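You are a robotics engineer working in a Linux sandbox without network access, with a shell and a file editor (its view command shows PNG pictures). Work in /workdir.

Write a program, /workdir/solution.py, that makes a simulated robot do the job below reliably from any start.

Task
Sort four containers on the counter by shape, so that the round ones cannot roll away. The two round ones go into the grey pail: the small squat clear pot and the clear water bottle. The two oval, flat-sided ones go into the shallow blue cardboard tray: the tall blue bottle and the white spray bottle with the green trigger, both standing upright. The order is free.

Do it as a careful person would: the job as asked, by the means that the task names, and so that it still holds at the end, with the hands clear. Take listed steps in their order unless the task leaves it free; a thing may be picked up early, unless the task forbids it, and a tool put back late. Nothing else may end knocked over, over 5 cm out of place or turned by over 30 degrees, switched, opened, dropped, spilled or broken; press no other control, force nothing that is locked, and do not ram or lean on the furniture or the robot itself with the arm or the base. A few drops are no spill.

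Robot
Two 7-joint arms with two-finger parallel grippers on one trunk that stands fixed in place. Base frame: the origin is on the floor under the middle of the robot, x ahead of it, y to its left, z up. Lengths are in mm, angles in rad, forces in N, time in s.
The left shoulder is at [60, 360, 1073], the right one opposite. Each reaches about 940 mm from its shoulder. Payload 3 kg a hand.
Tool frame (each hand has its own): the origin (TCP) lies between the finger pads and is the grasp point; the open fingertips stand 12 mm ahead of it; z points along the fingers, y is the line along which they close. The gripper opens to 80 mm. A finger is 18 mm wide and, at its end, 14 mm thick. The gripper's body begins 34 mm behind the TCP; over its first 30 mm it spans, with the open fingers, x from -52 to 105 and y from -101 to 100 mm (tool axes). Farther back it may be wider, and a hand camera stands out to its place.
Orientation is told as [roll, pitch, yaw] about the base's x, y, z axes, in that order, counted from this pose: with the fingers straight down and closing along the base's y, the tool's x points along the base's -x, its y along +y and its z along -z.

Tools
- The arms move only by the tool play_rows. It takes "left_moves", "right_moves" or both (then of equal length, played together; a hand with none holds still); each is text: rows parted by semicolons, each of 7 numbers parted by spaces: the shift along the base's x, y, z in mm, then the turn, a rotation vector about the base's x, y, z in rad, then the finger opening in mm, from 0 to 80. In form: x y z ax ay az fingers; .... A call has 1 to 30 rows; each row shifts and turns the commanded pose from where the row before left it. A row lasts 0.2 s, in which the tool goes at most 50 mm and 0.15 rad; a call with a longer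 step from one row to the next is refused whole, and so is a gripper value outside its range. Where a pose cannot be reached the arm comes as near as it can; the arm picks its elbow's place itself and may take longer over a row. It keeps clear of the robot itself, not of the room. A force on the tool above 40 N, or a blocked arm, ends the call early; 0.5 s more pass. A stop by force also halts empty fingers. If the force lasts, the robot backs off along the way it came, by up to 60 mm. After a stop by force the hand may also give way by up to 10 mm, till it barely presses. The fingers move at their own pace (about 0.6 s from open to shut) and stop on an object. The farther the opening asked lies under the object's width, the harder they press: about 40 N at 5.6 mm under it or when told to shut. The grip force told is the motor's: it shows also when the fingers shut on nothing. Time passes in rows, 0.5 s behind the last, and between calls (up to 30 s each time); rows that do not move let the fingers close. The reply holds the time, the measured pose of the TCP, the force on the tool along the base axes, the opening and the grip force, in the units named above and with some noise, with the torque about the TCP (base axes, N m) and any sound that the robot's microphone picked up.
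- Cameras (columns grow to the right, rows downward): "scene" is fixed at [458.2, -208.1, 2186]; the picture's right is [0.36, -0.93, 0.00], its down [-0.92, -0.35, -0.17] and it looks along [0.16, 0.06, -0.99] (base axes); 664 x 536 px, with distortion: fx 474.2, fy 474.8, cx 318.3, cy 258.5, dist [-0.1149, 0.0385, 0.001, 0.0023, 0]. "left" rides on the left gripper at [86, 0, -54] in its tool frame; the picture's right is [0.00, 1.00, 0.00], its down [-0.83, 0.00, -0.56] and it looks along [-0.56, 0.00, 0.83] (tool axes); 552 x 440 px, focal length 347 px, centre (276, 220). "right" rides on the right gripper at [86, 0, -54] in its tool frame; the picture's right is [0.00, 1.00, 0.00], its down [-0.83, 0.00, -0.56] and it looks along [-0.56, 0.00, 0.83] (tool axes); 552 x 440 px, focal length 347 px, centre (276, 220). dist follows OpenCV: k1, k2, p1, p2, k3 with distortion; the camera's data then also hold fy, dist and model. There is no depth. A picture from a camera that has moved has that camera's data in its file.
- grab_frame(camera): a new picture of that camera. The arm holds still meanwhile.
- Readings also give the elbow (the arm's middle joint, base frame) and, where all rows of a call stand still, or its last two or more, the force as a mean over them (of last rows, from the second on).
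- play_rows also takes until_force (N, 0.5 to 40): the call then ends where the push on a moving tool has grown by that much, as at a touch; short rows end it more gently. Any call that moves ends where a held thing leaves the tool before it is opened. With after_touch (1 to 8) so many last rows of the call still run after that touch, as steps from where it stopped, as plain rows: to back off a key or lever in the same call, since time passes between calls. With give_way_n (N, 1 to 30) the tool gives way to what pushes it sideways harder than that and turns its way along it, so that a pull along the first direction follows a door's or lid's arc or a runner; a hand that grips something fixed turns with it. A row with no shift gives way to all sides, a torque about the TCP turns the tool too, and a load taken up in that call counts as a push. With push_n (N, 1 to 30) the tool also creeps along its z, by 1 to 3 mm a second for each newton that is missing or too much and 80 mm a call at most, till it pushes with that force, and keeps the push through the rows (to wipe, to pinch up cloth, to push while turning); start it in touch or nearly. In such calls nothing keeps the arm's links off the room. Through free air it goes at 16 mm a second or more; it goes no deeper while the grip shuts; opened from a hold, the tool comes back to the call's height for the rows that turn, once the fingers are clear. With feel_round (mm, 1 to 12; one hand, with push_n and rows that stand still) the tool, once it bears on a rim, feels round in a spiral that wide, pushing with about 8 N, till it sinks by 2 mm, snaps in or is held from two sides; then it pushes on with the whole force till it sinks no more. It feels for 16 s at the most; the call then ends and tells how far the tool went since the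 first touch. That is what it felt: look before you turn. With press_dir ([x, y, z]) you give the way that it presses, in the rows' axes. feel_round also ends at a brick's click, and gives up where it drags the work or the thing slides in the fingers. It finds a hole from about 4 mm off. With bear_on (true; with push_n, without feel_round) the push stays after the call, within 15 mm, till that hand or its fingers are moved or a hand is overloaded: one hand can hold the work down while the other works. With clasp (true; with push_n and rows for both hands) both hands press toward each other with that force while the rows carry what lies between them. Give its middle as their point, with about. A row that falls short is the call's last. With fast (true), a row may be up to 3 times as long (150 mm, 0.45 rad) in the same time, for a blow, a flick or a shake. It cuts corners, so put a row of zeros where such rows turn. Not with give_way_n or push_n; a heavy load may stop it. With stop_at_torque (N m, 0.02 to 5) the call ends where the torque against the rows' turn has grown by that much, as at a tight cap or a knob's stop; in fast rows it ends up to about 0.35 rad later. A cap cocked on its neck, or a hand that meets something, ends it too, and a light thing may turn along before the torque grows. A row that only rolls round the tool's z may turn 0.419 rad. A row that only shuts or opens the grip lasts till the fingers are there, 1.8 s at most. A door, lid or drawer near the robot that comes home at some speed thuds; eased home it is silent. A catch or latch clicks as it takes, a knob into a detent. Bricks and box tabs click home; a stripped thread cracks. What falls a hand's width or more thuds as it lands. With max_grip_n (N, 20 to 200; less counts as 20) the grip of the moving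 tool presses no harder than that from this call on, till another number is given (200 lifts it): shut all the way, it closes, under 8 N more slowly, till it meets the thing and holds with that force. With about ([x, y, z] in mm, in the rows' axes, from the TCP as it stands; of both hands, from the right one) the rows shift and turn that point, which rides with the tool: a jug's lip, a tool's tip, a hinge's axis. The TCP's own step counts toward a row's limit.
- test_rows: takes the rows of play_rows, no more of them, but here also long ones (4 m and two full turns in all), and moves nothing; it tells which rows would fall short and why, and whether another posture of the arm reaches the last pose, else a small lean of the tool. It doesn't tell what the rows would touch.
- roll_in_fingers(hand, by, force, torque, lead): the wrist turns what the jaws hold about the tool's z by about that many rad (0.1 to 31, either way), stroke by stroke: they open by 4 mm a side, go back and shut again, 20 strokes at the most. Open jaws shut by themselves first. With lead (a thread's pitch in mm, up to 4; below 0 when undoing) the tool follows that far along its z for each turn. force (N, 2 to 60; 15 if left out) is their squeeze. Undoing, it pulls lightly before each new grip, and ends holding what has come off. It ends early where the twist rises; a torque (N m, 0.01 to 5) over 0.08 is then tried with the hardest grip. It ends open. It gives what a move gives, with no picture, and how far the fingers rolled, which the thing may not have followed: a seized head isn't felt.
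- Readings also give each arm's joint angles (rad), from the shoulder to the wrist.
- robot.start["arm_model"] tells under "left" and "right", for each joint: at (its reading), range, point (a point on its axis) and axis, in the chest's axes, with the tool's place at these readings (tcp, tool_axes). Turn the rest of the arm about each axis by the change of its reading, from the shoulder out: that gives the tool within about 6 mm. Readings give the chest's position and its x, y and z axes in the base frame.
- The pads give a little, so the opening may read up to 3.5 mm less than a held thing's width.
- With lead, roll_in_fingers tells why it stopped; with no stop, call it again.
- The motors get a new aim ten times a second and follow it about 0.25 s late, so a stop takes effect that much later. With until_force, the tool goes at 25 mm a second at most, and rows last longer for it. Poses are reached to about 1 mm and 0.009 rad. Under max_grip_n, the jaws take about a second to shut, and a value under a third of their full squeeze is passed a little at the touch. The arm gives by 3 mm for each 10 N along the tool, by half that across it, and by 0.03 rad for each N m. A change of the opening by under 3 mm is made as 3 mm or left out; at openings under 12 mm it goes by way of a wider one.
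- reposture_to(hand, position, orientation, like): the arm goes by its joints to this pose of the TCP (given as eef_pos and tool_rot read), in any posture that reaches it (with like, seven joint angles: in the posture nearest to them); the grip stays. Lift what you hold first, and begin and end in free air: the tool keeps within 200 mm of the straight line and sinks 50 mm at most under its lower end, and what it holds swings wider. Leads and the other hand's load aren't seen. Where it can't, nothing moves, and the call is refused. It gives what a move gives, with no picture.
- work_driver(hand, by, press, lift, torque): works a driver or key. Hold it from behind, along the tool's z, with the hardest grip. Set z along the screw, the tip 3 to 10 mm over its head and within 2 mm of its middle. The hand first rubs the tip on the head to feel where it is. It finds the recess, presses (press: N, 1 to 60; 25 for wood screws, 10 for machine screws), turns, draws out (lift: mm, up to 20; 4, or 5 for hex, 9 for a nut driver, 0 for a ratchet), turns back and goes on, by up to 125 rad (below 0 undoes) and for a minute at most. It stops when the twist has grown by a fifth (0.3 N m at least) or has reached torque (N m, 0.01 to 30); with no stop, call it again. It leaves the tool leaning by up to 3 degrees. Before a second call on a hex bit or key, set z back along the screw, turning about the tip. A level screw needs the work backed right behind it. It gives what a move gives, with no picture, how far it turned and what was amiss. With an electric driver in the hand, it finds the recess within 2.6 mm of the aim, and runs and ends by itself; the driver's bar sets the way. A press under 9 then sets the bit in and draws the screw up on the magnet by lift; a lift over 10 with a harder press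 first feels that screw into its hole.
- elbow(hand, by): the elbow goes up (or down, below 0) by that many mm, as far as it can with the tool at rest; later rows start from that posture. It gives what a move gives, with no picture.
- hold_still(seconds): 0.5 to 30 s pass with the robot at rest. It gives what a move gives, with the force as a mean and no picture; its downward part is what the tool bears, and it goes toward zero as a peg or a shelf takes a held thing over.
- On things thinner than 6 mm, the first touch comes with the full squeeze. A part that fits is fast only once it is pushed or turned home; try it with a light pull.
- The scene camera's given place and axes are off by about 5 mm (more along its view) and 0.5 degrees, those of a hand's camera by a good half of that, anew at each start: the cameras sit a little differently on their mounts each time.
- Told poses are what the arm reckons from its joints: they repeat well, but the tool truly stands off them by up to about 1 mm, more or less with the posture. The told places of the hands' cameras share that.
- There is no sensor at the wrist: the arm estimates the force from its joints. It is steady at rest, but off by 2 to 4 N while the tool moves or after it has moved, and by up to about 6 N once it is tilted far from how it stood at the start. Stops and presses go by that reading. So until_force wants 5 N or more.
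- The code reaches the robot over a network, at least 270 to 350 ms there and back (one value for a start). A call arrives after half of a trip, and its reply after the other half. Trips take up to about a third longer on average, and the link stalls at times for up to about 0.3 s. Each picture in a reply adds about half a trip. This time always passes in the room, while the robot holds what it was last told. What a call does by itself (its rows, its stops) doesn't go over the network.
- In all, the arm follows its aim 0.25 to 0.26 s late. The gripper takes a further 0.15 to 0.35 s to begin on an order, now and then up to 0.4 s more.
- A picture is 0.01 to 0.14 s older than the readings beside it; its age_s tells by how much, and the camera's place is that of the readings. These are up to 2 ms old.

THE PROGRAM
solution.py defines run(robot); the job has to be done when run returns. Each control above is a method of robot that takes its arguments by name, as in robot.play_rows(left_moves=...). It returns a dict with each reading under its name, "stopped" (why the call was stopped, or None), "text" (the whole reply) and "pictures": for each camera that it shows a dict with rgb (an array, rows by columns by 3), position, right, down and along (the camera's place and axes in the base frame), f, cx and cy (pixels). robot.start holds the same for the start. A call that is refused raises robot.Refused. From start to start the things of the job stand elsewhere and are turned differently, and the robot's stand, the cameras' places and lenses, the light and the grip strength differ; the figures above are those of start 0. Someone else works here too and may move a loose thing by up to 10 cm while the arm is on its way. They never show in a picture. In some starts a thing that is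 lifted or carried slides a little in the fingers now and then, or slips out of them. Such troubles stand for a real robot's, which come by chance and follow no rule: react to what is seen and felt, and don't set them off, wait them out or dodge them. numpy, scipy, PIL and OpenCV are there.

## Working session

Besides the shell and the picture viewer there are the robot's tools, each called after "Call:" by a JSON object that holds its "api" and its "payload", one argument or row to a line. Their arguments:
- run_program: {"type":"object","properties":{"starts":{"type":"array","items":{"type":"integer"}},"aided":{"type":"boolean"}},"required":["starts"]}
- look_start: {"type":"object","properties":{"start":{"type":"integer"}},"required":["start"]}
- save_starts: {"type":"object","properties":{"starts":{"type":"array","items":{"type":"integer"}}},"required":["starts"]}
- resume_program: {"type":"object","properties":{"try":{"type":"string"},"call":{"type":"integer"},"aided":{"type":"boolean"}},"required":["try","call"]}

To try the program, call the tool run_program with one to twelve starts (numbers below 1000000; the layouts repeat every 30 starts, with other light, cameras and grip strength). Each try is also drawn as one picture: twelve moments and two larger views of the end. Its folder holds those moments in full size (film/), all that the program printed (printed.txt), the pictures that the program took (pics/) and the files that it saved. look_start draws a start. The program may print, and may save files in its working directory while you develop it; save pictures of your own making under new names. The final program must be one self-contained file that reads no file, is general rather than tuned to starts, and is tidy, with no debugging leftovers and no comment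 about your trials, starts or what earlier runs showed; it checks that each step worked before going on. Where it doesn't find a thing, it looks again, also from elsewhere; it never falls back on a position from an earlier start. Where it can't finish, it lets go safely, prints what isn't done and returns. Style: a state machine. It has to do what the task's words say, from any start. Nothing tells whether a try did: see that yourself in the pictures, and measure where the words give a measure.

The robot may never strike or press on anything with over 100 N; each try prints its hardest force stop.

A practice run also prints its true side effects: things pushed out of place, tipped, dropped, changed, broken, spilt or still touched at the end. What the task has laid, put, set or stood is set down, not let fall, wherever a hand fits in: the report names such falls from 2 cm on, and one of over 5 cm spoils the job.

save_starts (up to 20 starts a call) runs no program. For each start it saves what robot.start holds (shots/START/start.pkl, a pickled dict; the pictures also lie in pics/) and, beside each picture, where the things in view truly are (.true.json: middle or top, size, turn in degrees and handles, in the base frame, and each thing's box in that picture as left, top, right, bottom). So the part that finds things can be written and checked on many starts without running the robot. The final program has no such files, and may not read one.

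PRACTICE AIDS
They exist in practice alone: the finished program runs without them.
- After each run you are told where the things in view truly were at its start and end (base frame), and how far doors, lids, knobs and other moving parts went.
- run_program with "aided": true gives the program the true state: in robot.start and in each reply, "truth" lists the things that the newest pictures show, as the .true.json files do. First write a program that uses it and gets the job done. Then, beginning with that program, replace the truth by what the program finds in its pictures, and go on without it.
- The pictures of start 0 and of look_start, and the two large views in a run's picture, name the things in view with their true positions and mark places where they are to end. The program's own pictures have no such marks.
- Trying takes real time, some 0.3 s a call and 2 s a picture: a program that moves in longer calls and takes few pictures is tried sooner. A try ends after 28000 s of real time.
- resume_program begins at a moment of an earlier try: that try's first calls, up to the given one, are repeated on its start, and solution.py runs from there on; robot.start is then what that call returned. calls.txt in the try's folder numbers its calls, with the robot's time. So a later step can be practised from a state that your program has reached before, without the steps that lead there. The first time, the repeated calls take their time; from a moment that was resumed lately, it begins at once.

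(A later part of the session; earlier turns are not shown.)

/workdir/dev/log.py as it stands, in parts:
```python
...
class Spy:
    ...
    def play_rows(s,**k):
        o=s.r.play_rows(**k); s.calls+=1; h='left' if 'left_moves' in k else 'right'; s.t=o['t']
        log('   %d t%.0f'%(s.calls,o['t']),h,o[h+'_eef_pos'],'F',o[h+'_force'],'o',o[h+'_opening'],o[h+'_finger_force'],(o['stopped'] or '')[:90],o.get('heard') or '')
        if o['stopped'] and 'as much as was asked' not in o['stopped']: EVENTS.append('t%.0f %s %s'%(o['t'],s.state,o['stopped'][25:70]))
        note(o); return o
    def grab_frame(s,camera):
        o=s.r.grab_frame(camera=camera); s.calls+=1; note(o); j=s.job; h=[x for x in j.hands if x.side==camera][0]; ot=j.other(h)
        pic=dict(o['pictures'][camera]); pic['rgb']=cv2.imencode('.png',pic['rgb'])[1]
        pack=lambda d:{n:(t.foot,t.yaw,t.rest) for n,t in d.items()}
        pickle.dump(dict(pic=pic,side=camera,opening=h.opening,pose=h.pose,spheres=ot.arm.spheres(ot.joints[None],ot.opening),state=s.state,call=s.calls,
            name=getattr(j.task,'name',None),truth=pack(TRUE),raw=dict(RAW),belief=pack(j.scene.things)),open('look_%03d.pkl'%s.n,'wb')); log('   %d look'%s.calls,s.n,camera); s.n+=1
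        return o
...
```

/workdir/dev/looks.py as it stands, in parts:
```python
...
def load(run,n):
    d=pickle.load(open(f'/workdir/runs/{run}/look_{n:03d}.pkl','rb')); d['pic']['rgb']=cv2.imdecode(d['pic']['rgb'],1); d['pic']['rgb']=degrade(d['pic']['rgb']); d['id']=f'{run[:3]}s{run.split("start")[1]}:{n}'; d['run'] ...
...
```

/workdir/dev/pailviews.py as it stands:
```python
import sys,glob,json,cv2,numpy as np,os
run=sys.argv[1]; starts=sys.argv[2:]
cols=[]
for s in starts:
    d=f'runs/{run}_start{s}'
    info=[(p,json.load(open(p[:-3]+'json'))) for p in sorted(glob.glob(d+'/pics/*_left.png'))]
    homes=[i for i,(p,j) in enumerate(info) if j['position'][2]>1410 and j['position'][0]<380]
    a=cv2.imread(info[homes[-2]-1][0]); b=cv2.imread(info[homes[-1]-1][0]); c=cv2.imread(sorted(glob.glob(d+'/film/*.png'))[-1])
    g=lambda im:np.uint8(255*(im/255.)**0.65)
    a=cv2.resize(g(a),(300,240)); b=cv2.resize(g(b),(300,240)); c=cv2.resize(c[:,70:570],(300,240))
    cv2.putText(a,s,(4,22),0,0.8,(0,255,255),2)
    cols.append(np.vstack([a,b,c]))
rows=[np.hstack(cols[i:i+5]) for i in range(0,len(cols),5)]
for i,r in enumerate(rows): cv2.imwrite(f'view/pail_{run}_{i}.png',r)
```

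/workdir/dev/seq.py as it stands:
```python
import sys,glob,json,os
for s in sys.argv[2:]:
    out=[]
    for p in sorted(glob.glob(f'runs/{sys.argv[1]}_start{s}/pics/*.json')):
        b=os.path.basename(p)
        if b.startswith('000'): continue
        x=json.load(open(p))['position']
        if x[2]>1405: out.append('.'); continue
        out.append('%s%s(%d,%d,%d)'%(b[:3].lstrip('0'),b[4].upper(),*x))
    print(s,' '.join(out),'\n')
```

```bash
cd /workdir; python3 - <<'E'
import cv2,numpy as np,glob
def tile(s,n,run='035'):
    p=glob.glob(f'runs/{run}_start{s}/pics/{n:03d}_*.png')[0]
    im=cv2.resize(np.uint8(255*(cv2.imread(p)/255.)**0.75),(250,200)); cv2.putText(im,f'{s}:{n}',(4,18),0,0.6,(0,0,255),2); return im
rows=[[(28,55),(28,58),(28,63),(28,75),(28,78),(28,89)],[(28,93),(28,97),(29,21),(29,24),(29,30),(29,45)],[(22,84),(22,86),(24,85),(24,87),(27,99),(27,101)],[(23,91),(23,99),(23,106),(23,112),(23,118),(23,146)]]
cv2.imwrite('view/events_035.png',np.vstack([np.hstack([tile(*t) for t in r]) for r in rows]))
E
sed -n 50,80p runs/035_start28/calls.txt | tr '\n' ';'
```

```text
50 100.0 s grab_frame;51 105.1 s play_rows;52 105.4 s grab_frame;53 106.0 s grab_frame;54 112.5 s play_rows;55 112.9 s grab_frame;56 117.4 s play_rows;57 117.8 s grab_frame;58 120.3 s play_rows;59 120.7 s grab_frame;60 122.7 s play_rows;61 124.6 s play_rows;62 124.9 s grab_frame;63 126.8 s play_rows;64 128.6 s play_rows;65 130.7 s play_rows;66 135.4 s play_rows;67 135.7 s grab_frame;68 136.3 s grab_frame;69 143.7 s play_rows;70 144.1 s grab_frame;71 147.7 s play_rows;72 148.0 s grab_frame;73 150.7 s play_rows;74 151.1 s grab_frame;75 153.0 s play_rows;76 155.7 s play_rows;77 156.1 s grab_frame;78 161.9 s play_rows;79 162.2 s grab_frame;80 164.2 s play_rows;
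```

View /workdir/view/events_035.png

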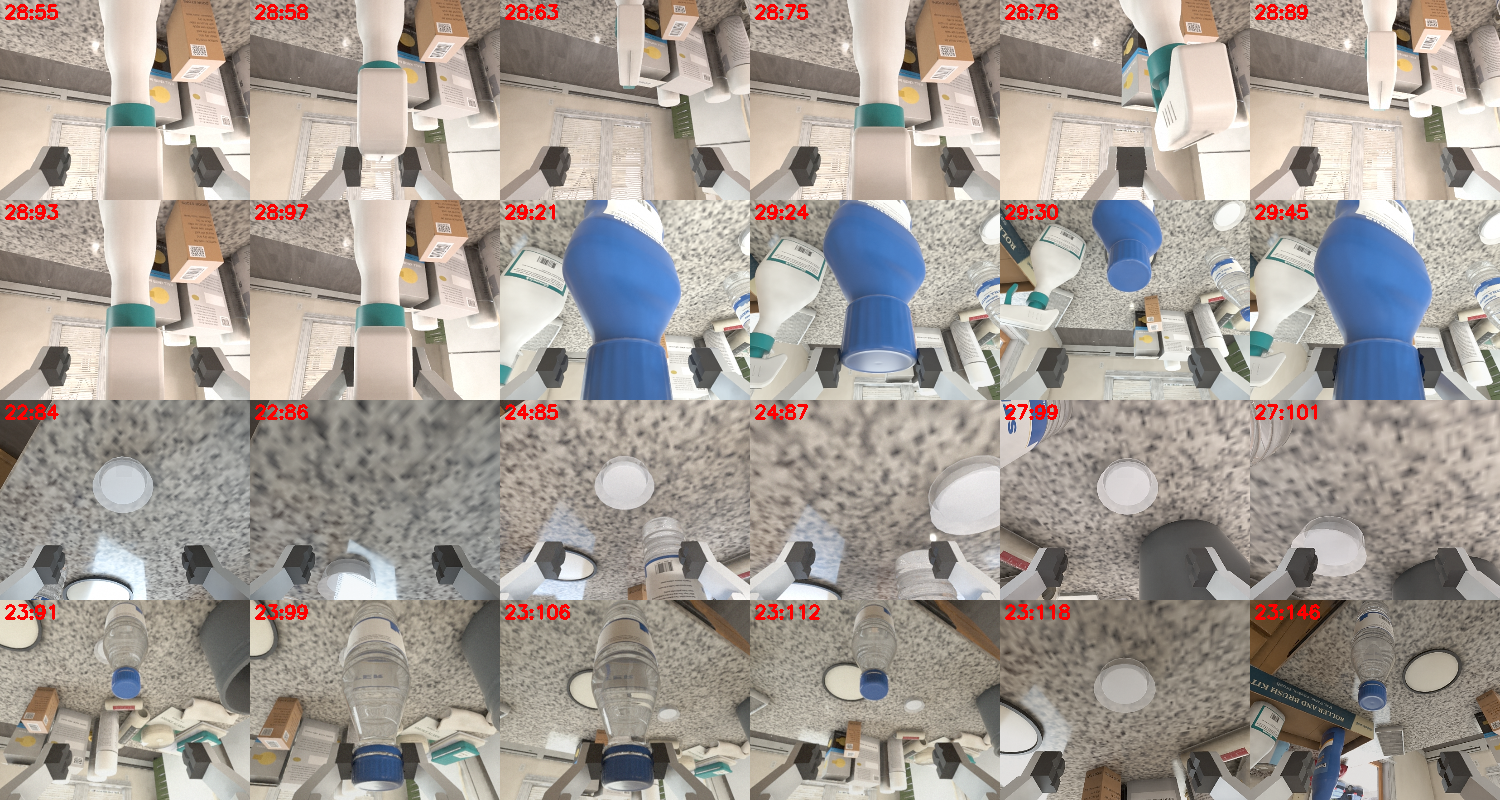

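```bash
cd /workdir; python3 - <<'E'
import glob,json,os
for p in sorted(glob.glob('runs/035_start28/pics/0[78]*.json')):
    print(os.path.basename(p),json.load(open(p))['position'])
E
sed -n 74,90p runs/035_start28/calls.txt | tr '\n' ';'; echo; ls runs/035_start28/film; python3 dev/seq.py 035 20 21 25 26;  python3 dev/seq.py 034 319 313
```

```text
070_right.json [758.3, -253.0, 1243.4]
072_right.json [779.2, -246.3, 1186.2]
075_right.json [790.9, -239.8, 1154.2]
078_right.json [791.0, -239.9, 1194.7]
085_left.json [359.1, 461.4, 1419.5]
086_right.json [339.2, -417.9, 1420.8]
089_right.json [758.0, -254.2, 1242.6]
74 151.1 s grab_frame;75 153.0 s play_rows;76 155.7 s play_rows;77 156.1 s grab_frame;78 161.9 s play_rows;79 162.2 s grab_frame;80 164.2 s play_rows;81 164.6 s grab_frame;82 168.1 s play_rows;83 168.5 s grab_frame;84 171.1 s play_rows;85 171.4 s grab_frame;86 172.0 s grab_frame;87 174.6 s play_rows;88 177.4 s play_rows;89 180.5 s play_rows;90 182.4 s play_rows;
00_0s.png
01_19s.png
02_47s.png
03_66s.png
04_89s.png
05_113s.png
06_127s.png
07_153s.png
08_181s.png
09_227s.png
10_269s.png
11_306s.png
20 . . . . 16R(528,-202,1217) 18R(557,-195,1163) 21R(573,-193,1132) 24R(573,-193,1172) 27R(613,-407,1172) 29R(612,-406,1234) 32R(751,-584,1232) . 35R(751,-584,1232) 43R(706,-586,1252) . . 50R(716,-395,1281) 52R(756,-387,1221) 55R(761,-382,1187) 58R(746,-383,1227) 61R(639,-478,1229) 63R(639,-478,1286) 66R(555,-673,1287) . 69R(555,-673,1287) 77R(541,-683,1316) . . 84L(599,31,1067) 86L(603,30,1009) 88L(606,28,973) 98L(657,225,1168) . 108L(625,225,1281) . . 114L(664,66,1240) 117L(691,54,1181) 119L(697,51,1146) 122L(685,57,1185) 125L(612,92,1336) 127L(614,101,1335) 129L(611,102,1341) 131L(591,250,1340) 133L(591,250,1340) . 142L(575,256,1244) . . 

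21 . . . . 16R(457,-265,1217) 18R(485,-263,1163) 21R(503,-262,1132) 24R(502,-262,1172) 27R(694,-247,1173) 29R(693,-248,1232) 32R(704,-622,1232) . 35R(704,-622,1232) 43R(659,-621,1254) . . 50R(640,-466,1308) 52R(638,-467,1248) 55R(638,-466,1213) 58R(639,-466,1253) 61R(586,-540,1253) 63R(586,-539,1313) 66R(548,-739,1313) . 69R(547,-739,1313) 77R(547,-739,1345) . . 84R(789,-204,1036) 86R(785,-190,977) 88R(782,-180,944) . 98R(626,125,1138) 108L(558,263,1281) . . 114L(517,4,1266) 116L(516,4,1207) 118L(517,5,1172) 122L(517,4,1211) 124L(542,155,1212) 126L(542,156,1366) 128L(558,318,1366) 131L(558,318,1366) . 140L(558,319,1288) . . 

25 . . . . 16R(537,-307,1277) 18R(548,-307,1217) 21R(554,-305,1183) 24R(554,-305,1223) 27R(612,-339,1224) 29R(611,-338,1284) 32R(677,-515,1282) . 35R(677,-515,1282) 43R(662,-514,1314) . . 50R(817,-316,1199) 52R(840,-290,1147) 55R(853,-275,1120) 58R(851,-274,1159) 61R(596,-442,1161) 63R(597,-443,1220) 66R(518,-643,1220) . 69R(518,-643,1220) 77R(485,-686,1235) . . 84L(627,24,1108) 86L(642,37,1051) 88L(648,44,1018) 99L(698,362,1211) . 109L(601,307,1280) . . 115L(507,133,1267) 117L(508,131,1207) 119L(508,132,1171) 123L(508,132,1211) 125L(535,181,1211) 127L(535,181,1365) 129L(572,295,1366) 132L(572,294,1366) . 140L(571,293,1270) . . 

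26 . . . . 16R(543,-391,1277) 18R(555,-393,1217) 21R(560,-395,1183) 24R(562,-394,1223) 27R(575,-425,1223) 29R(576,-424,1284) 32R(657,-605,1283) . 35R(658,-605,1283) 43R(639,-600,1313) . . 50R(809,-431,1221) 52R(836,-416,1167) 55R(850,-408,1136) 59R(831,-406,1176) 62R(569,-521,1176) 64R(569,-522,1236) 67R(485,-716,1237) . 70R(486,-716,1237) 78R(446,-739,1255) . . 85L(524,-190,1053) 87L(537,-196,996) 89L(541,-200,959) 99L(543,305,1154) . 108L(606,240,1281) . . 114L(498,85,1253) 117L(504,83,1195) 119L(506,81,1159) 122L(506,81,1199) 124L(490,129,1200) 127L(490,130,1354) 129L(596,256,1354) 131L(596,256,1354) . 139L(588,260,1258) . . 

319 . . . . 16R(497,-224,1263) 18R(513,-219,1206) 21R(523,-217,1172) 24R(523,-218,1211) 27R(721,-259,1211) 29R(722,-259,1271) 32R(701,-580,1271) . 35R(700,-579,1272) 43R(673,-583,1299) . . 50R(609,-309,1304) 52R(611,-307,1245) 55R(611,-306,1209) . . 67R(611,-307,1305) 69R(608,-297,1245) 72R(608,-299,1209) 75R(608,-300,1248) 78R(539,-415,1250) 80R(540,-416,1309) 82R(500,-619,1310) . 86R(500,-620,1310) 93R(500,-620,1342) . . 100L(643,6,1081) 102L(660,0,1020) 104L(659,0,985) 114L(577,175,1181) . 123L(588,162,1282) . . 129L(727,48,1200) 132L(751,40,1145) 134L(764,36,1112) 137L(748,43,1152) 139L(651,91,1152) 142L(652,91,1307) 144L(492,183,1307) 146L(492,183,1307) . 155L(457,194,1206) . . 

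313 . . . . 16R(466,-286,1292) 18R(470,-285,1231) 21R(473,-285,1197) 24R(474,-285,1237) 27R(587,-397,1237) 29R(587,-398,1296) 32R(643,-581,1297) . 35R(643,-581,1297) 39R(636,-579,1297) 41R(629,-583,1298) . 45R(629,-584,1297) 53R(613,-581,1328) . . 60R(788,-149,1198) 62R(809,-175,1148) 65R(822,-190,1120) 68R(822,-190,1160) 71R(494,-351,1159) 73R(495,-350,1219) 75R(467,-552,1219) . 79R(467,-552,1219) 86R(425,-514,1234) . . 93L(452,-25,1081) 95L(449,-23,1021) 97L(448,-23,986) 106L(629,263,1180) . 115L(626,240,1281) . . 121L(658,58,1240) 124L(687,46,1181) 126L(693,45,1146) 129L(681,50,1185) 131L(687,105,1185) 134L(623,131,1341) 136L(565,307,1340) 138L(565,306,1340) . 147L(551,317,1259) . . 
```

```bash
cd /workdir; cp solution.py dev/solution_035.py; cat > solution.py <<'E'
def run(robot):
    a = robot.play_rows(left_moves='0 0 5 0 0 0 80')
    b = robot.grab_frame(camera='left')
    print(sorted(a)); print(sorted(b)); print(b['text'][:600])
E
```

```text
(no output)
```

Call:
{"api": "run_program", "payload": {
  "starts": [0],
  "aided": true
}}

```text
start 0: the program ran to its end; ended at 2 s after 2 calls; force stops 0; side effects: none; picture: runs/036_start0/film.png
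truly, at the start (base frame, mm): spray bottle middle [948.0, -264.0, 1050.0], turned 59.0 degrees; painting set box top [705.0, -600.0, 918.0], turned -169.0 degrees; fabric softener middle [777.0, -322.0, 1046.0], turned -163.0 degrees; touch-up pot middle [618.0, -39.0, 925.0], turned -170.0 degrees; pail grey top [715.0, 210.0, 919.0], turned -12.0 degrees; water bottle middle [771.0, -20.0, 1021.0], turned 99.0 degrees; lid middle [771.0, -20.0, 1125.0], turned 99.0 degrees; lid middle [777.0, -322.0, 1163.0], turned -163.0 degrees; paint pail middle [715.0, 210.0, 998.0], turned -12.0 degrees
truly, at the end (base frame, mm): spray bottle middle [948.0, -264.0, 1050.0], turned 59.0 degrees; painting set box top [705.0, -600.0, 918.0], turned -169.0 degrees; fabric softener middle [777.0, -322.0, 1046.0], turned -163.0 degrees; touch-up pot middle [618.0, -39.0, 925.0], turned -170.0 degrees; pail grey top [715.0, 210.0, 919.0], turned -12.0 degrees; water bottle middle [771.0, -20.0, 1021.0], turned 99.0 degrees; lid middle [771.0, -20.0, 1125.0], turned 99.0 degrees; lid middle [777.0, -322.0, 1163.0], turned -163.0 degrees; paint pail middle [715.0, 210.0, 998.0], turned -12.0 degrees
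['chest axes', 'chest position', "left joints allow a turn about the tool's z of", 'left_eef_pos', 'left_elbow', 'left_finger_force', 'left_force', 'left_ft_torque', 'left_joint angles', 'left_opening', 'left_tool_rot', 'pictures', 'right_eef_pos', 'right_elbow', 'right_finger_force', 'right_force', 'right_ft_torque', 'right_joint angles', 'right_opening', 'right_tool_rot', 'stopped', 't', 'text', 'truth']
['pictures', 'stopped', 'taken', 'text', 'truth']
taken
```

```bash
cd /workdir; cp dev/solution_035.py solution.py; md5sum solution.py
```

```text
54869f9b30bd94ef249e8d9767950173  solution.py
```

```bash
cd /workdir; cat > solution.py <<'E'
def run(robot):
    s = robot.start
    print(s.get('stopped'), s.get('right_eef_pos'), s.get('right_opening'), s.get('right_force'))
    print(s['text'][:500])
E
```

```text
(no output)
```

Call:
{"api": "resume_program", "payload": {
  "try": "035_start28",
  "call": 63,
  "aided": true
}}

```text
start 28: the program ran to its end; ended at 127 s after 0 calls; force stops 0; side effects: none; picture: runs/037_start28/film.png
truly, at the start (base frame, mm): spray bottle middle [888.0, -200.0, 1050.0], turned -157.0 degrees; painting set box top [655.0, -600.0, 918.0], turned -169.0 degrees; fabric softener middle [582.0, -321.0, 1046.0], turned 9.0 degrees; touch-up pot middle [597.0, -205.0, 925.0], turned -78.0 degrees; water bottle middle [834.0, 41.0, 1021.0], turned -80.0 degrees; lid middle [582.0, -321.0, 1163.0], turned 9.0 degrees
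truly, at the end (base frame, mm): spray bottle middle [886.0, -197.0, 1050.0], turned -157.0 degrees; painting set box top [655.0, -600.0, 918.0], turned -169.0 degrees; fabric softener middle [728.0, -577.0, 1083.0], turned 12.0 degrees; touch-up pot middle [597.0, -205.0, 925.0], turned -78.0 degrees; water bottle middle [834.0, 41.0, 1021.0], turned -80.0 degrees; spray bottle trigger middle [919.0, -182.0, 1141.0], turned to -0.0 degrees (shut 0.0, open 20.0); lid middle [834.0, 41.0, 1125.0], turned -80.0 degrees; hall knob box middle [1050.0, -82.0, 1053.0], turned -88.0 degrees; door stop box middle [938.0, -68.0, 974.0], turned -162.0 degrees; paint can lid middle [735.0, -172.0, 918.0], turned -90.0 degrees; hall knob box middle [1050.0, -82.0, 958.0], turned -90.0 degrees; entry knob box middle [1032.0, 25.0, 1007.0], turned -94.0 degrees; spray paint can middle [1112.0, 35.0, 1016.0], turned 180.0 degrees; spray paint can middle [958.0, 140.0, 1016.0], turned 80.0 degrees; lid middle [729.0, -577.0, 1200.0], turned 12.0 degrees; vent register middle [1010.0, -475.0, 926.0], turned -28.0 degrees
truly, parts that move: spray bottle trigger turns from 0 (shut) to 20 (open) degrees: -0 at the start, -0 to -0 on the way, -0 at the end; dishwasher rinse button slides from 0 (shut) to 3 (open) mm: -0 at the start, -0 to -0 on the way, -0 at the end; dishwasher start button slides from 0 (shut) to 3 (open) mm: -0 at the start, -0 to -0 on the way, -0 at the end; dishwasher cancel button slides from 0 (shut) to 3 (open) mm: -0 at the start, -0 to -0 on the way, -0 at the end
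stopped in row 1 (right hand): the held thing left the tool; the commanded pose is now the measured one [880.0, -203.4, 1200.3] 0.0 [1.4, 0.3, -0.4]
t: 126.8
left_eef_pos: [430.4, 401.1, 1379.3]
left_tool_rot: [0.004, -0.156, -0.7]
left_force: [-1.2, -2.4, 0.4]
left_ft_torque: [0.07, -0.01, 0.04]
left_opening: 79.9
left_finger_force: 0.0
left_joint angles: [0.541, -0.597, -0.422, 1.801, -0.161, 1.754, -0.571]
left_elbow: [-21.9, 448.1, 1377.0]
right_eef_pos: [880.0, -203.4, 1200.3]
right_tool_rot: [-0.003, -0.609, 0.41]
right_force: [1.4, 0.3, -0.4]
right_ft_torque: [0.03, 0.04, -0.05]
right_opening: 0.0
right_finger_force: 21.8
right_joint
```

Call:
{"api": "resume_program", "payload": {
  "try": "035_start28",
  "call": 61,
  "aided": true
}}

```text
start 28: the program ran to its end; ended at 125 s after 0 calls; force stops 0; side effects: none; picture: runs/038_start28/film.png
truly, at the start (base frame, mm): spray bottle middle [888.0, -200.0, 1050.0], turned -157.0 degrees; painting set box top [655.0, -600.0, 918.0], turned -169.0 degrees; fabric softener middle [582.0, -321.0, 1046.0], turned 9.0 degrees; touch-up pot middle [597.0, -205.0, 925.0], turned -78.0 degrees; water bottle middle [834.0, 41.0, 1021.0], turned -80.0 degrees; lid middle [582.0, -321.0, 1163.0], turned 9.0 degrees
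truly, at the end (base frame, mm): spray bottle middle [878.0, -180.0, 1052.0], turned -157.0 degrees; painting set box top [655.0, -600.0, 918.0], turned -169.0 degrees; fabric softener middle [728.0, -577.0, 1083.0], turned 12.0 degrees; touch-up pot middle [597.0, -205.0, 925.0], turned -78.0 degrees; water bottle middle [834.0, 41.0, 1021.0], turned -80.0 degrees; spray bottle trigger middle [906.0, -154.0, 1141.0], turned to -0.0 degrees (shut 0.0, open 20.0); lid middle [834.0, 41.0, 1125.0], turned -80.0 degrees; hall knob box middle [1050.0, -82.0, 1053.0], turned -88.0 degrees; door stop box middle [938.0, -68.0, 974.0], turned -162.0 degrees; hall knob box middle [1050.0, -82.0, 958.0], turned -90.0 degrees; paint can lid middle [735.0, -172.0, 918.0], turned -90.0 degrees; entry knob box middle [1032.0, 25.0, 1007.0], turned -94.0 degrees; spray paint can middle [1112.0, 35.0, 1016.0], turned 180.0 degrees; spray paint can middle [958.0, 140.0, 1016.0], turned 80.0 degrees; lid middle [729.0, -577.0, 1200.0], turned 12.0 degrees; vent register middle [1010.0, -475.0, 926.0], turned -28.0 degrees
truly, parts that move: spray bottle trigger turns from 0 (shut) to 20 (open) degrees: -0 at the start, -0 to -0 on the way, -0 at the end; dishwasher rinse button slides from 0 (shut) to 3 (open) mm: -0 at the start, -0 to -0 on the way, -0 at the end; dishwasher start button slides from 0 (shut) to 3 (open) mm: -0 at the start, -0 to -0 on the way, -0 at the end; dishwasher cancel button slides from 0 (shut) to 3 (open) mm: -0 at the start, -0 to -0 on the way, -0 at the end
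None [882.4, -200.4, 1205.9] 24.8 [0.0, 1.9, 0.3]
t: 124.6
left_eef_pos: [430.0, 401.0, 1379.4]
left_tool_rot: [0.005, -0.156, -0.7]
left_force: [-2.0, -1.8, 0.6]
left_ft_torque: [0.03, -0.06, 0.13]
left_opening: 79.9
left_finger_force: 0.0
left_joint angles: [0.541, -0.597, -0.422, 1.801, -0.161, 1.754, -0.571]
left_elbow: [-21.9, 448.1, 1377.0]
right_eef_pos: [882.4, -200.4, 1205.9]
right_tool_rot: [-0.005, -0.614, 0.412]
right_force: [0.0, 1.9, 0.3]
right_ft_torque: [-0.17, 0.01, -0.29]
right_opening: 24.8
right_finger_force: 0.1
right_joint
```

```bash
cd /workdir; cp dev/solution_035.py solution.py; md5sum solution.py
```

```text
54869f9b30bd94ef249e8d9767950173  solution.py
```

Call:
{"api": "run_program", "payload": {
  "starts": [600020,600021,600022,600023,600024,600025,600026,600027,600028,600029]
}}

```text
start 600020: the program ran to its end; ended at 233 s after 118 calls; force stops 0; side effects: none; picture: runs/039_start600020/film.png
truly, at the start (base frame, mm): spray bottle middle [833.0, -323.0, 1050.0], turned 41.0 degrees; painting set box top [755.0, -600.0, 918.0], turned -169.0 degrees; fabric softener middle [672.0, -177.0, 1046.0], turned 154.0 degrees; touch-up pot middle [691.0, -8.0, 925.0], turned -20.0 degrees; water bottle middle [790.0, 22.0, 1021.0], turned -62.0 degrees; lid middle [672.0, -177.0, 1163.0], turned 154.0 degrees; lid middle [790.0, 22.0, 1125.0], turned -62.0 degrees; paint pail middle [717.0, 203.0, 998.0], turned 7.0 degrees; spray bottle trigger middle [805.0, -347.0, 1140.0], turned to -0.0 degrees (shut 0.0, open 20.0)
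truly, at the end (base frame, mm): spray bottle middle [631.0, -619.0, 1087.0], turned 35.0 degrees; painting set box top [755.0, -600.0, 918.0], turned -169.0 degrees; fabric softener middle [844.0, -577.0, 1083.0], turned 148.0 degrees; water bottle middle [688.0, 215.0, 1025.0], turned -67.0 degrees; spray bottle trigger middle [601.0, -640.0, 1177.0], turned to -0.0 degrees (shut 0.0, open 20.0); lid middle [688.0, 215.0, 1129.0], turned -67.0 degrees
truly, parts that move: spray bottle trigger turns from 0 (shut) to 20 (open) degrees: -0 at the start, -0 to -0 on the way, -0 at the end; peninsula top drawer slides from 0 (shut) to 400 (open) mm: 0 at the start, 0 to 0 on the way, 0 at the end; dishwasher rinse button slides from 0 (shut) to 3 (open) mm: -0 at the start, -0 to -0 on the way, -0 at the end
Done: the pot and the water bottle are in the pail, the two oval bottles stand in the tray.

start 600021: the program ran to its end; ended at 251 s after 123 calls; force stops 0; side effects: none; picture: runs/039_start600021/film.png
truly, at the start (base frame, mm): spray bottle middle [679.0, -396.0, 1050.0], turned 60.0 degrees; painting set box top [705.0, -650.0, 918.0], turned -169.0 degrees; fabric softener middle [604.0, -255.0, 1046.0], turned -80.0 degrees; touch-up pot middle [754.0, -81.0, 925.0], turned 66.0 degrees; water bottle middle [591.0, -39.0, 1021.0], turned -79.0 degrees; lid middle [604.0, -255.0, 1163.0], turned -80.0 degrees; spray bottle trigger middle [660.0, -428.0, 1140.0], turned to -0.0 degrees (shut 0.0, open 20.0); lid middle [591.0, -39.0, 1125.0], turned -79.0 degrees
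truly, at the end (base frame, mm): spray bottle middle [574.0, -671.0, 1087.0], turned 59.0 degrees; painting set box top [705.0, -650.0, 918.0], turned -169.0 degrees; fabric softener middle [757.0, -633.0, 1083.0], turned -84.0 degrees; touch-up pot middle [606.0, 227.0, 929.0], turned 59.0 degrees; water bottle middle [591.0, 291.0, 1025.0], turned -81.0 degrees; lid middle [591.0, 292.0, 1129.0], turned -81.0 degrees; spray bottle trigger middle [555.0, -702.0, 1177.0], turned to -0.0 degrees (shut 0.0, open 20.0); lid middle [757.0, -633.0, 1200.0], turned -84.0 degrees
truly, parts that move: spray bottle trigger turns from 0 (shut) to 20 (open) degrees: -0 at the start, -0 to -0 on the way, -0 at the end; dishwasher rinse button slides from 0 (shut) to 3 (open) mm: -0 at the start, -0 to -0 on the way, -0 at the end; peninsula top drawer slides from 0 (shut) to 400 (open) mm: 0 at the start, 0 to 0 on the way, 0 at the end
Done: the pot and the water bottle are in the pail, the two oval bottles stand in the tray.

start 600022: the program ran to its end; ended at 240 s after 117 calls; force stops 0; side effects: none; picture: runs/039_start600022/film.png
truly, at the start (base frame, mm): spray bottle middle [950.0, -222.0, 1050.0], turned -147.0 degrees; painting set box top [705.0, -550.0, 918.0], turned -169.0 degrees; fabric softener middle [588.0, -215.0, 1046.0], turned -143.0 degrees; touch-up pot middle [635.0, 115.0, 925.0], turned -8.0 degrees; water bottle middle [658.0, -99.0, 1021.0], turned -172.0 degrees; lid middle [588.0, -215.0, 1163.0], turned -143.0 degrees; lid middle [658.0, -99.0, 1125.0], turned -172.0 degrees
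truly, at the end (base frame, mm): spray bottle middle [590.0, -563.0, 1087.0], turned -142.0 degrees; painting set box top [705.0, -550.0, 918.0], turned -169.0 degrees; fabric softener middle [779.0, -531.0, 1083.0], turned -145.0 degrees; touch-up pot middle [671.0, 299.0, 929.0], turned -4.0 degrees; water bottle middle [638.0, 354.0, 1025.0], turned 180.0 degrees; spray bottle trigger middle [619.0, -540.0, 1177.0], turned to -0.0 degrees (shut 0.0, open 20.0); lid middle [638.0, 354.0, 1129.0], turned 180.0 degrees; lid middle [779.0, -531.0, 1200.0], turned -145.0 degrees
truly, parts that move: spray bottle trigger turns from 0 (shut) to 20 (open) degrees: -0 at the start, -0 to -0 on the way, -0 at the end; peninsula top drawer slides from 0 (shut) to 400 (open) mm: 0 at the start, 0 to 0 on the way, 0 at the end; wall anchor case lid turns from 0 (shut) to 120 (open) degrees: -0 at the start, -0 to -0 on the way, -0 at the end; dishwasher rinse button slides from 0 (shut) to 3 (open) mm: -0 at the start, -0 to -0 on the way, -0 at the end
Done: the pot and the water bottle are in the pail, the two oval bottles stand in the tray.

start 600023: the program ran to its end; ended at 303 s after 149 calls; force stops 0; side effects: none; picture: runs/039_start600023/film.png
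truly, at the start (base frame, mm): spray bottle middle [886.0, -365.0, 1050.0], turned -27.0 degrees; painting set box top [755.0, -600.0, 918.0], turned -169.0 degrees; fabric softener middle [628.0, -201.0, 1046.0], turned -76.0 degrees; touch-up pot middle [811.0, 46.0, 925.0], turned -87.0 degrees; pail grey top [656.0, 269.0, 919.0], turned -3.0 degrees; water bottle middle [721.0, 46.0, 1021.0], turned 74.0 degrees; lid middle [628.0, -201.0, 1163.0], turned -76.0 degrees; lid middle [721.0, 46.0, 1125.0], turned 74.0 degrees; paint pail middle [656.0, 269.0, 998.0], turned -3.0 degrees; spray bottle trigger middle [853.0, -348.0, 1140.0], turned to -0.0 degrees (shut 0.0, open 20.0)
truly, at the end (base frame, mm): spray bottle middle [649.0, -607.0, 1087.0], turned -26.0 degrees; painting set box top [755.0, -600.0, 918.0], turned -169.0 degrees; fabric softener middle [846.0, -576.0, 1083.0], turned -72.0 degrees; touch-up pot middle [672.0, 262.0, 929.0], turned -83.0 degrees; water bottle middle [672.0, 263.0, 1045.0], turned 87.0 degrees; spray bottle trigger middle [616.0, -591.0, 1177.0], turned to -0.0 degrees (shut 0.0, open 20.0); lid middle [672.0, 263.0, 1148.0], turned 87.0 degrees
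truly, parts that move: spray bottle trigger turns from 0 (shut) to 20 (open) degrees: -0 at the start, -0 to -0 on the way, -0 at the end; dishwasher rinse button slides from 0 (shut) to 3 (open) mm: -0 at the start, -0 to -0 on the way, -0 at the end; peninsula top drawer slides from 0 (shut) to 400 (open) mm: 0 at the start, 0 to 0 on the way, 0 at the end; dishwasher start button slides from 0 (shut) to 3 (open) mm: -0 at the start, -0 to -0 on the way, -0 at the end
Done: the pot and the water bottle are in the pail, the two oval bottles stand in the tray.

start 600024: the program ran to its end; ended at 236 s after 117 calls; force stops 0; side effects: none; picture: runs/039_start600024/film.png
truly, at the start (base frame, mm): spray bottle middle [902.0, -210.0, 1050.0], turned -42.0 degrees; painting set box top [655.0, -600.0, 918.0], turned -169.0 degrees; fabric softener middle [535.0, -315.0, 1046.0], turned -166.0 degrees; touch-up pot middle [591.0, 41.0, 925.0], turned 96.0 degrees; pail grey top [630.0, 261.0, 919.0], turned -88.0 degrees; water bottle middle [703.0, 54.0, 1021.0], turned 153.0 degrees; lid middle [535.0, -315.0, 1163.0], turned -166.0 degrees; lid middle [703.0, 54.0, 1125.0], turned 153.0 degrees; spray bottle trigger middle [875.0, -185.0, 1140.0], turned to -0.0 degrees (shut 0.0, open 20.0); paint pail middle [630.0, 261.0, 998.0], turned -88.0 degrees; cardboard insert middle [655.0, -600.0, 935.0], turned -169.0 degrees; painting set box middle [655.0, -600.0, 949.0], turned -169.0 degrees
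truly, at the end (base frame, mm): spray bottle middle [529.0, -619.0, 1086.0], turned -13.0 degrees; painting set box top [655.0, -600.0, 918.0], turned -169.0 degrees; fabric softener middle [731.0, -581.0, 1083.0], turned -162.0 degrees; touch-up pot middle [645.0, 232.0, 929.0], turned 100.0 degrees; pail grey top [630.0, 261.0, 919.0], turned -88.0 degrees; water bottle middle [610.0, 286.0, 1025.0], turned 157.0 degrees; spray bottle trigger middle [494.0, -610.0, 1177.0], turned to -0.0 degrees (shut 0.0, open 20.0); lid middle [610.0, 286.0, 1129.0], turned 157.0 degrees; lid middle [731.0, -581.0, 1200.0], turned -162.0 degrees
truly, parts that move: spray bottle trigger turns from 0 (shut) to 20 (open) degrees: -0 at the start, -0 to -0 on the way, -0 at the end; peninsula top drawer slides from 0 (shut) to 400 (open) mm: 0 at the start, 0 to 0 on the way, 0 at the end
Done: the pot and the water bottle are in the pail, the two oval bottles stand in the tray.

start 600025: the program ran to its end; ended at 233 s after 116 calls; force stops 0; side effects: none; picture: runs/039_start600025/film.png
truly, at the start (base frame, mm): spray bottle middle [914.0, -193.0, 1050.0], turned -95.0 degrees; painting set box top [705.0, -550.0, 918.0], turned -169.0 degrees; fabric softener middle [654.0, -310.0, 1046.0], turned 42.0 degrees; touch-up pot middle [612.0, 5.0, 925.0], turned -64.0 degrees; water bottle middle [590.0, 105.0, 1021.0], turned -78.0 degrees; lid middle [654.0, -310.0, 1163.0], turned 42.0 degrees; lid middle [590.0, 105.0, 1125.0], turned -78.0 degrees; paint pail middle [646.0, 304.0, 998.0], turned -146.0 degrees; cardboard insert middle [705.0, -550.0, 935.0], turned -169.0 degrees; painting set box middle [705.0, -550.0, 949.0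], turned -169.0 degrees
truly, at the end (base frame, mm): spray bottle middle [590.0, -560.0, 1087.0], turned -128.0 degrees; fabric softener middle [781.0, -528.0, 1083.0], turned 36.0 degrees; water bottle middle [627.0, 272.0, 1025.0], turned -75.0 degrees; spray bottle trigger middle [612.0, -531.0, 1177.0], turned to -0.0 degrees (shut 0.0, open 20.0); lid middle [627.0, 272.0, 1129.0], turned -75.0 degrees; lid middle [782.0, -529.0, 1200.0], turned 36.0 degrees
truly, parts that move: spray bottle trigger turns from 0 (shut) to 20 (open) degrees: -0 at the start, -0 to -0 on the way, -0 at the end; dishwasher rinse button slides from 0 (shut) to 3 (open) mm: -0 at the start, -0 to -0 on the way, -0 at the end; dishwasher start button slides from 0 (shut) to 3 (open) mm: -0 at the start, -0 to -0 on the way, -0 at the end; peninsula top drawer slides from 0 (shut) to 400 (open) mm: 0 at the start, 0 to 0 on the way, 0 at the end; wall anchor case lid turns from 0 (shut) to 120 (open) degrees: -0 at the start, -0 to -0 on the way, -0 at the end
Done: the pot and the water bottle are in the pail, the two oval bottles stand in the tray.

start 600026: the program ran to its end; ended at 270 s after 128 calls; force stops 0; side effects: none; picture: runs/039_start600026/film.png
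truly, at the start (base frame, mm): spray bottle middle [936.0, -342.0, 1050.0], turned -105.0 degrees; painting set box top [705.0, -650.0, 918.0], turned -169.0 degrees; fabric softener middle [658.0, -414.0, 1046.0], turned 36.0 degrees; touch-up pot middle [614.0, -267.0, 925.0], turned 178.0 degrees; pail grey top [652.0, 226.0, 919.0], turned 7.0 degrees; water bottle middle [593.0, 44.0, 1021.0], turned 44.0 degrees; lid middle [593.0, 44.0, 1125.0], turned 44.0 degrees; lid middle [658.0, -414.0, 1163.0], turned 36.0 degrees; paint pail middle [652.0, 226.0, 998.0], turned 7.0 degrees
truly, at the end (base frame, mm): spray bottle middle [584.0, -661.0, 1087.0], turned -136.0 degrees; painting set box top [705.0, -650.0, 918.0], turned -169.0 degrees; fabric softener middle [758.0, -632.0, 1083.0], turned 34.0 degrees; touch-up pot middle [628.0, 240.0, 929.0], turned -173.0 degrees; water bottle middle [683.0, 206.0, 1025.0], turned 47.0 degrees; spray bottle trigger middle [610.0, -636.0, 1177.0], turned to -0.0 degrees (shut 0.0, open 20.0); lid middle [683.0, 206.0, 1129.0], turned 47.0 degrees; lid middle [758.0, -632.0, 1200.0], turned 34.0 degrees
truly, parts that move: spray bottle trigger turns from 0 (shut) to 20 (open) degrees: -0 at the start, -0 to -0 on the way, -0 at the end; dishwasher rinse button slides from 0 (shut) to 3 (open) mm: -0 at the start, -0 to -0 on the way, -0 at the end; dishwasher start button slides from 0 (shut) to 3 (open) mm: -0 at the start, -0 to -0 on the way, -0 at the end; dishwasher cancel button slides from 0 (shut) to 3 (open) mm: -0 at the start, -0 to -0 on the way, -0 at the end; peninsula top drawer slides from 0 (shut) to 400 (open) mm: 0 at the start, 0 to 0 on the way, 0 at the end
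Done: the pot and the water bottle are in the pail, the two oval bottles stand in the tray.

start 600027: the program ran to its end; ended at 283 s after 134 calls; force stops 0; side effects: none; picture: runs/039_start600027/film.png
truly, at the start (base frame, mm): spray bottle middle [869.0, -197.0, 1050.0], turned -107.0 degrees; painting set box top [555.0, -550.0, 918.0], turned -169.0 degrees; fabric softener middle [498.0, -325.0, 1046.0], turned 177.0 degrees; touch-up pot middle [594.0, 134.0, 925.0], turned 73.0 degrees; water bottle middle [646.0, 30.0, 1021.0], turned -79.0 degrees; lid middle [498.0, -325.0, 1163.0], turned 177.0 degrees; lid middle [646.0, 30.0, 1125.0], turned -79.0 degrees
truly, at the end (base frame, mm): spray bottle middle [439.0, -564.0, 1087.0], turned -102.0 degrees; painting set box top [555.0, -550.0, 918.0], turned -169.0 degrees; fabric softener middle [657.0, -526.0, 1083.0], turned -177.0 degrees; touch-up pot middle [526.0, 254.0, 929.0], turned 71.0 degrees; water bottle middle [558.0, 313.0, 1025.0], turned -84.0 degrees; spray bottle trigger middle [447.0, -528.0, 1177.0], turned to -0.0 degrees (shut 0.0, open 20.0); lid middle [559.0, 313.0, 1129.0], turned -84.0 degrees; lid middle [657.0, -526.0, 1200.0], turned -177.0 degrees; paint pail middle [544.0, 282.0, 998.0], turned 90.0 degrees
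truly, parts that move: spray bottle trigger turns from 0 (shut) to 20 (open) degrees: -0 at the start, -0 to -0 on the way, -0 at the end; dishwasher rinse button slides from 0 (shut) to 3 (open) mm: -0 at the start, -0 to -0 on the way, -0 at the end; peninsula top drawer slides from 0 (shut) to 400 (open) mm: 0 at the start, 0 to 0 on the way, 0 at the end
Done: the pot and the water bottle are in the pail, the two oval bottles stand in the tray.

start 600028: the program ran to its end; ended at 348 s after 165 calls; force stops 0; side effects: none; picture: runs/039_start600028/film.png
truly, at the start (base frame, mm): spray bottle middle [888.0, -200.0, 1050.0], turned -157.0 degrees; painting set box top [655.0, -600.0, 918.0], turned -169.0 degrees; fabric softener middle [582.0, -321.0, 1046.0], turned 9.0 degrees; touch-up pot middle [597.0, -205.0, 925.0], turned -78.0 degrees; water bottle middle [834.0, 41.0, 1021.0], turned -80.0 degrees; lid middle [582.0, -321.0, 1163.0], turned 9.0 degrees; paint pail middle [648.0, 77.0, 998.0], turned 20.0 degrees; lid middle [834.0, 41.0, 1125.0], turned -80.0 degrees; cardboard insert middle [655.0, -600.0, 935.0], turned -169.0 degrees; painting set box middle [655.0, -600.0, 949.0], turned -169.0 degrees
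truly, at the end (base frame, mm): spray bottle middle [536.0, -615.0, 1087.0], turned -163.0 degrees; painting set box top [655.0, -600.0, 918.0], turned -169.0 degrees; fabric softener middle [732.0, -577.0, 1083.0], turned 12.0 degrees; water bottle middle [674.0, 62.0, 1045.0], turned -86.0 degrees; spray bottle trigger middle [571.0, -605.0, 1177.0], turned to -0.0 degrees (shut 0.0, open 20.0); lid middle [732.0, -577.0, 1200.0], turned 12.0 degrees
truly, parts that move: spray bottle trigger turns from 0 (shut) to 20 (open) degrees: -0 at the start, -0 to -0 on the way, -0 at the end; dishwasher rinse button slides from 0 (shut) to 3 (open) mm: -0 at the start, -0 to -0 on the way, -0 at the end; dishwasher start button slides from 0 (shut) to 3 (open) mm: -0 at the start, -0 to -0 on the way, -0 at the end; dishwasher cancel button slides from 0 (shut) to 3 (open) mm: -0 at the start, -0 to -0 on the way, -0 at the end; peninsula top drawer slides from 0 (shut) to 400 (open) mm: 0 at the start, 0 to 0 on the way, 0 at the end
Done: the pot and the water bottle are in the pail, the two oval bottles stand in the tray.

start 600029: the program ran to its end; ended at 229 s after 117 calls; force stops 0; side effects: none; picture: runs/039_start600029/film.png
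truly, at the start (base frame, mm): spray bottle middle [746.0, -398.0, 1050.0], turned 61.0 degrees; painting set box top [705.0, -650.0, 918.0], turned -169.0 degrees; fabric softener middle [633.0, -245.0, 1046.0], turned 62.0 degrees; touch-up pot middle [654.0, -11.0, 925.0], turned -33.0 degrees; pail grey top [637.0, 238.0, 919.0], turned 15.0 degrees; water bottle middle [765.0, 23.0, 1021.0], turned -21.0 degrees; lid middle [633.0, -245.0, 1163.0], turned 62.0 degrees; spray bottle trigger middle [728.0, -430.0, 1140.0], turned to -0.0 degrees (shut 0.0, open 20.0); lid middle [765.0, 23.0, 1125.0], turned -21.0 degrees; paint pail middle [637.0, 238.0, 998.0], turned 15.0 degrees
truly, at the end (base frame, mm): spray bottle middle [574.0, -669.0, 1087.0], turned 59.0 degrees; painting set box top [705.0, -650.0, 918.0], turned -169.0 degrees; fabric softener middle [756.0, -639.0, 1083.0], turned 39.0 degrees; touch-up pot middle [668.0, 232.0, 929.0], turned -21.0 degrees; pail grey top [635.0, 238.0, 919.0], turned 15.0 degrees; water bottle middle [602.0, 242.0, 1025.0], turned -21.0 degrees; lid middle [602.0, 242.0, 1129.0], turned -21.0 degrees; lid middle [756.0, -639.0, 1200.0], turned 39.0 degrees
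truly, parts that move: spray bottle trigger turns from 0 (shut) to 20 (open) degrees: -0 at the start, -0 to -0 on the way, -0 at the end; peninsula top drawer slides from 0 (shut) to 400 (open) mm: 0 at the start, 0 to 0 on the way, 0 at the end; wall anchor case lid turns from 0 (shut) to 120 (open) degrees: -0 at the start, -0 to -0 on the way, -0 at the end
Done: the pot and the water bottle are in the pail, the two oval bottles stand in the tray.
```

```bash
cd /workdir; python3 dev/pailviews.py 039 600020 600025 600028 600023 600026; python3 dev/seq.py 039 600021 600023 600026 600027 600028
```

```text
600021 . . . . 16R(486,-263,1277) 18R(497,-261,1217) 21R(504,-261,1184) 24R(504,-260,1224) 27R(504,-261,1280) 29R(491,-494,1280) 32R(654,-631,1284) . 35R(654,-631,1284) 43R(628,-626,1315) . . . . 58R(633,-468,1308) 60R(637,-463,1248) 63R(636,-464,1213) 66R(635,-464,1253) 69R(572,-539,1253) 71R(571,-539,1313) 74R(532,-740,1314) . 77R(532,-739,1314) 85R(531,-739,1345) . . 91R(784,-205,1036) 93R(783,-189,977) 95R(780,-179,944) . 106R(624,127,1138) 116L(556,263,1281) . . 122L(515,5,1266) 124L(515,4,1206) 126L(515,4,1172) 130L(516,5,1212) 132L(501,156,1212) 134L(501,155,1367) 136L(516,335,1366) 139L(516,335,1366) . 147L(516,335,1271) . . 

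600023 . . . . 16R(480,-225,1217) 18R(510,-219,1163) 21R(526,-217,1132) 24R(526,-217,1172) . . 35R(515,-265,1217) 37R(546,-263,1163) 40R(562,-263,1133) 43R(563,-263,1172) 46R(667,-399,1173) 48R(668,-399,1233) 51R(747,-585,1233) . 54R(747,-585,1233) 62R(702,-590,1253) . . 69R(766,-296,1256) 71R(786,-307,1199) 74R(798,-314,1168) 77R(795,-314,1207) 80R(637,-359,1208) 82R(637,-360,1267) 84R(558,-563,1268) . 88R(558,-563,1268) 95R(526,-548,1292) . . 102R(614,-2,1238) 104R(623,1,1179) 106R(629,4,1145) 110R(629,4,1185) 112R(541,-252,1184) 118R(528,-259,1240) . . 124L(706,74,1068) 126L(717,74,1008) 128L(720,72,972) 136L(585,288,1167) . 145L(606,276,1282) . . 151L(529,-118,1241) 153L(546,-132,1180) 156L(550,-136,1146) 159L(547,-133,1186) 161L(584,163,1186) 163L(585,162,1340) 166L(587,314,1340) 168L(586,315,1341) . 176L(572,326,1262) . . 

600026 . . . . 16R(544,-390,1277) 18R(557,-391,1219) 21R(562,-392,1182) 24R(563,-392,1223) 27R(579,-421,1223) 29R(579,-421,1282) 32R(662,-606,1283) . 35R(662,-605,1283) 43R(640,-599,1314) . . 50R(814,-439,1198) 52R(843,-415,1148) 55R(858,-403,1120) 58R(856,-403,1160) 61R(588,-529,1160) 63R(588,-528,1220) 66R(511,-732,1220) . 69R(511,-731,1220) 77R(472,-770,1235) . . 84L(527,-189,1054) 86L(536,-197,994) 88L(540,-202,959) . . 100L(528,-192,1053) 102L(532,-195,994) 104L(537,-199,960) 113L(550,297,1154) . 122L(612,232,1281) . . 128L(502,82,1253) 130L(505,81,1194) 132L(510,81,1160) 135L(510,80,1199) 138L(496,130,1200) 140L(495,128,1354) 142L(599,240,1354) 144L(599,240,1354) . 153L(591,243,1258) . . 

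600027 . . . . 16R(413,-321,1304) 18R(412,-320,1244) 21R(411,-322,1209) 24R(411,-322,1249) 27R(451,-341,1249) 29R(450,-342,1309) 32R(569,-529,1310) . 35R(569,-529,1310) 43R(570,-529,1342) . . . . 58R(830,-347,1176) 60R(842,-309,1130) 63R(847,-286,1103) 66R(845,-287,1143) 69R(499,-404,1144) 71R(500,-404,1203) 74R(422,-655,1203) . 77R(422,-655,1203) 85R(409,-716,1211) . . . . 100L(572,47,1079) 102L(572,50,1022) 104L(571,51,1081) 108L(703,204,1067) 110L(700,201,1008) 113L(698,198,973) 121L(577,333,1168) . 130L(501,286,1281) . . 136L(567,61,1267) 138L(566,62,1206) 141L(567,64,1171) 144L(568,63,1211) 146L(522,166,1212) 148L(522,166,1366) 151L(486,353,1367) 153L(486,353,1367) 154R(409,-295,1405) 161L(486,352,1270) . . 

600028 . . . . 16R(481,-315,1291) 18R(484,-318,1232) 21R(488,-318,1196) 24R(489,-318,1236) 27R(568,-393,1236) 29R(568,-393,1296) 32R(638,-583,1297) . 35R(637,-582,1296) 43R(615,-577,1327) . . . . 58R(758,-257,1242) . . . . 73R(758,-258,1242) . . . . 86R(758,-259,1242) 89R(776,-248,1187) 91R(789,-243,1154) 94R(790,-243,1193) 99R(756,-256,1271) . . . . 113R(754,-253,1242) 115R(777,-244,1186) 117R(787,-239,1154) 121R(789,-239,1194) 123R(514,-451,1196) 125R(514,-452,1254) 128R(432,-646,1254) . 131R(432,-645,1254) 138R(399,-658,1279) . . 144L(524,-142,1081) 146L(530,-151,1019) 148L(528,-151,986) 156L(600,107,1180) . 165L(580,109,1281) . . 171L(718,108,1221) 173L(736,97,1163) 175L(746,91,1131) 178L(735,96,1171) 180L(607,0,1171) 183L(600,4,1326) 185L(584,120,1326) 187L(584,120,1326) . 195L(564,135,1246) . . 
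```

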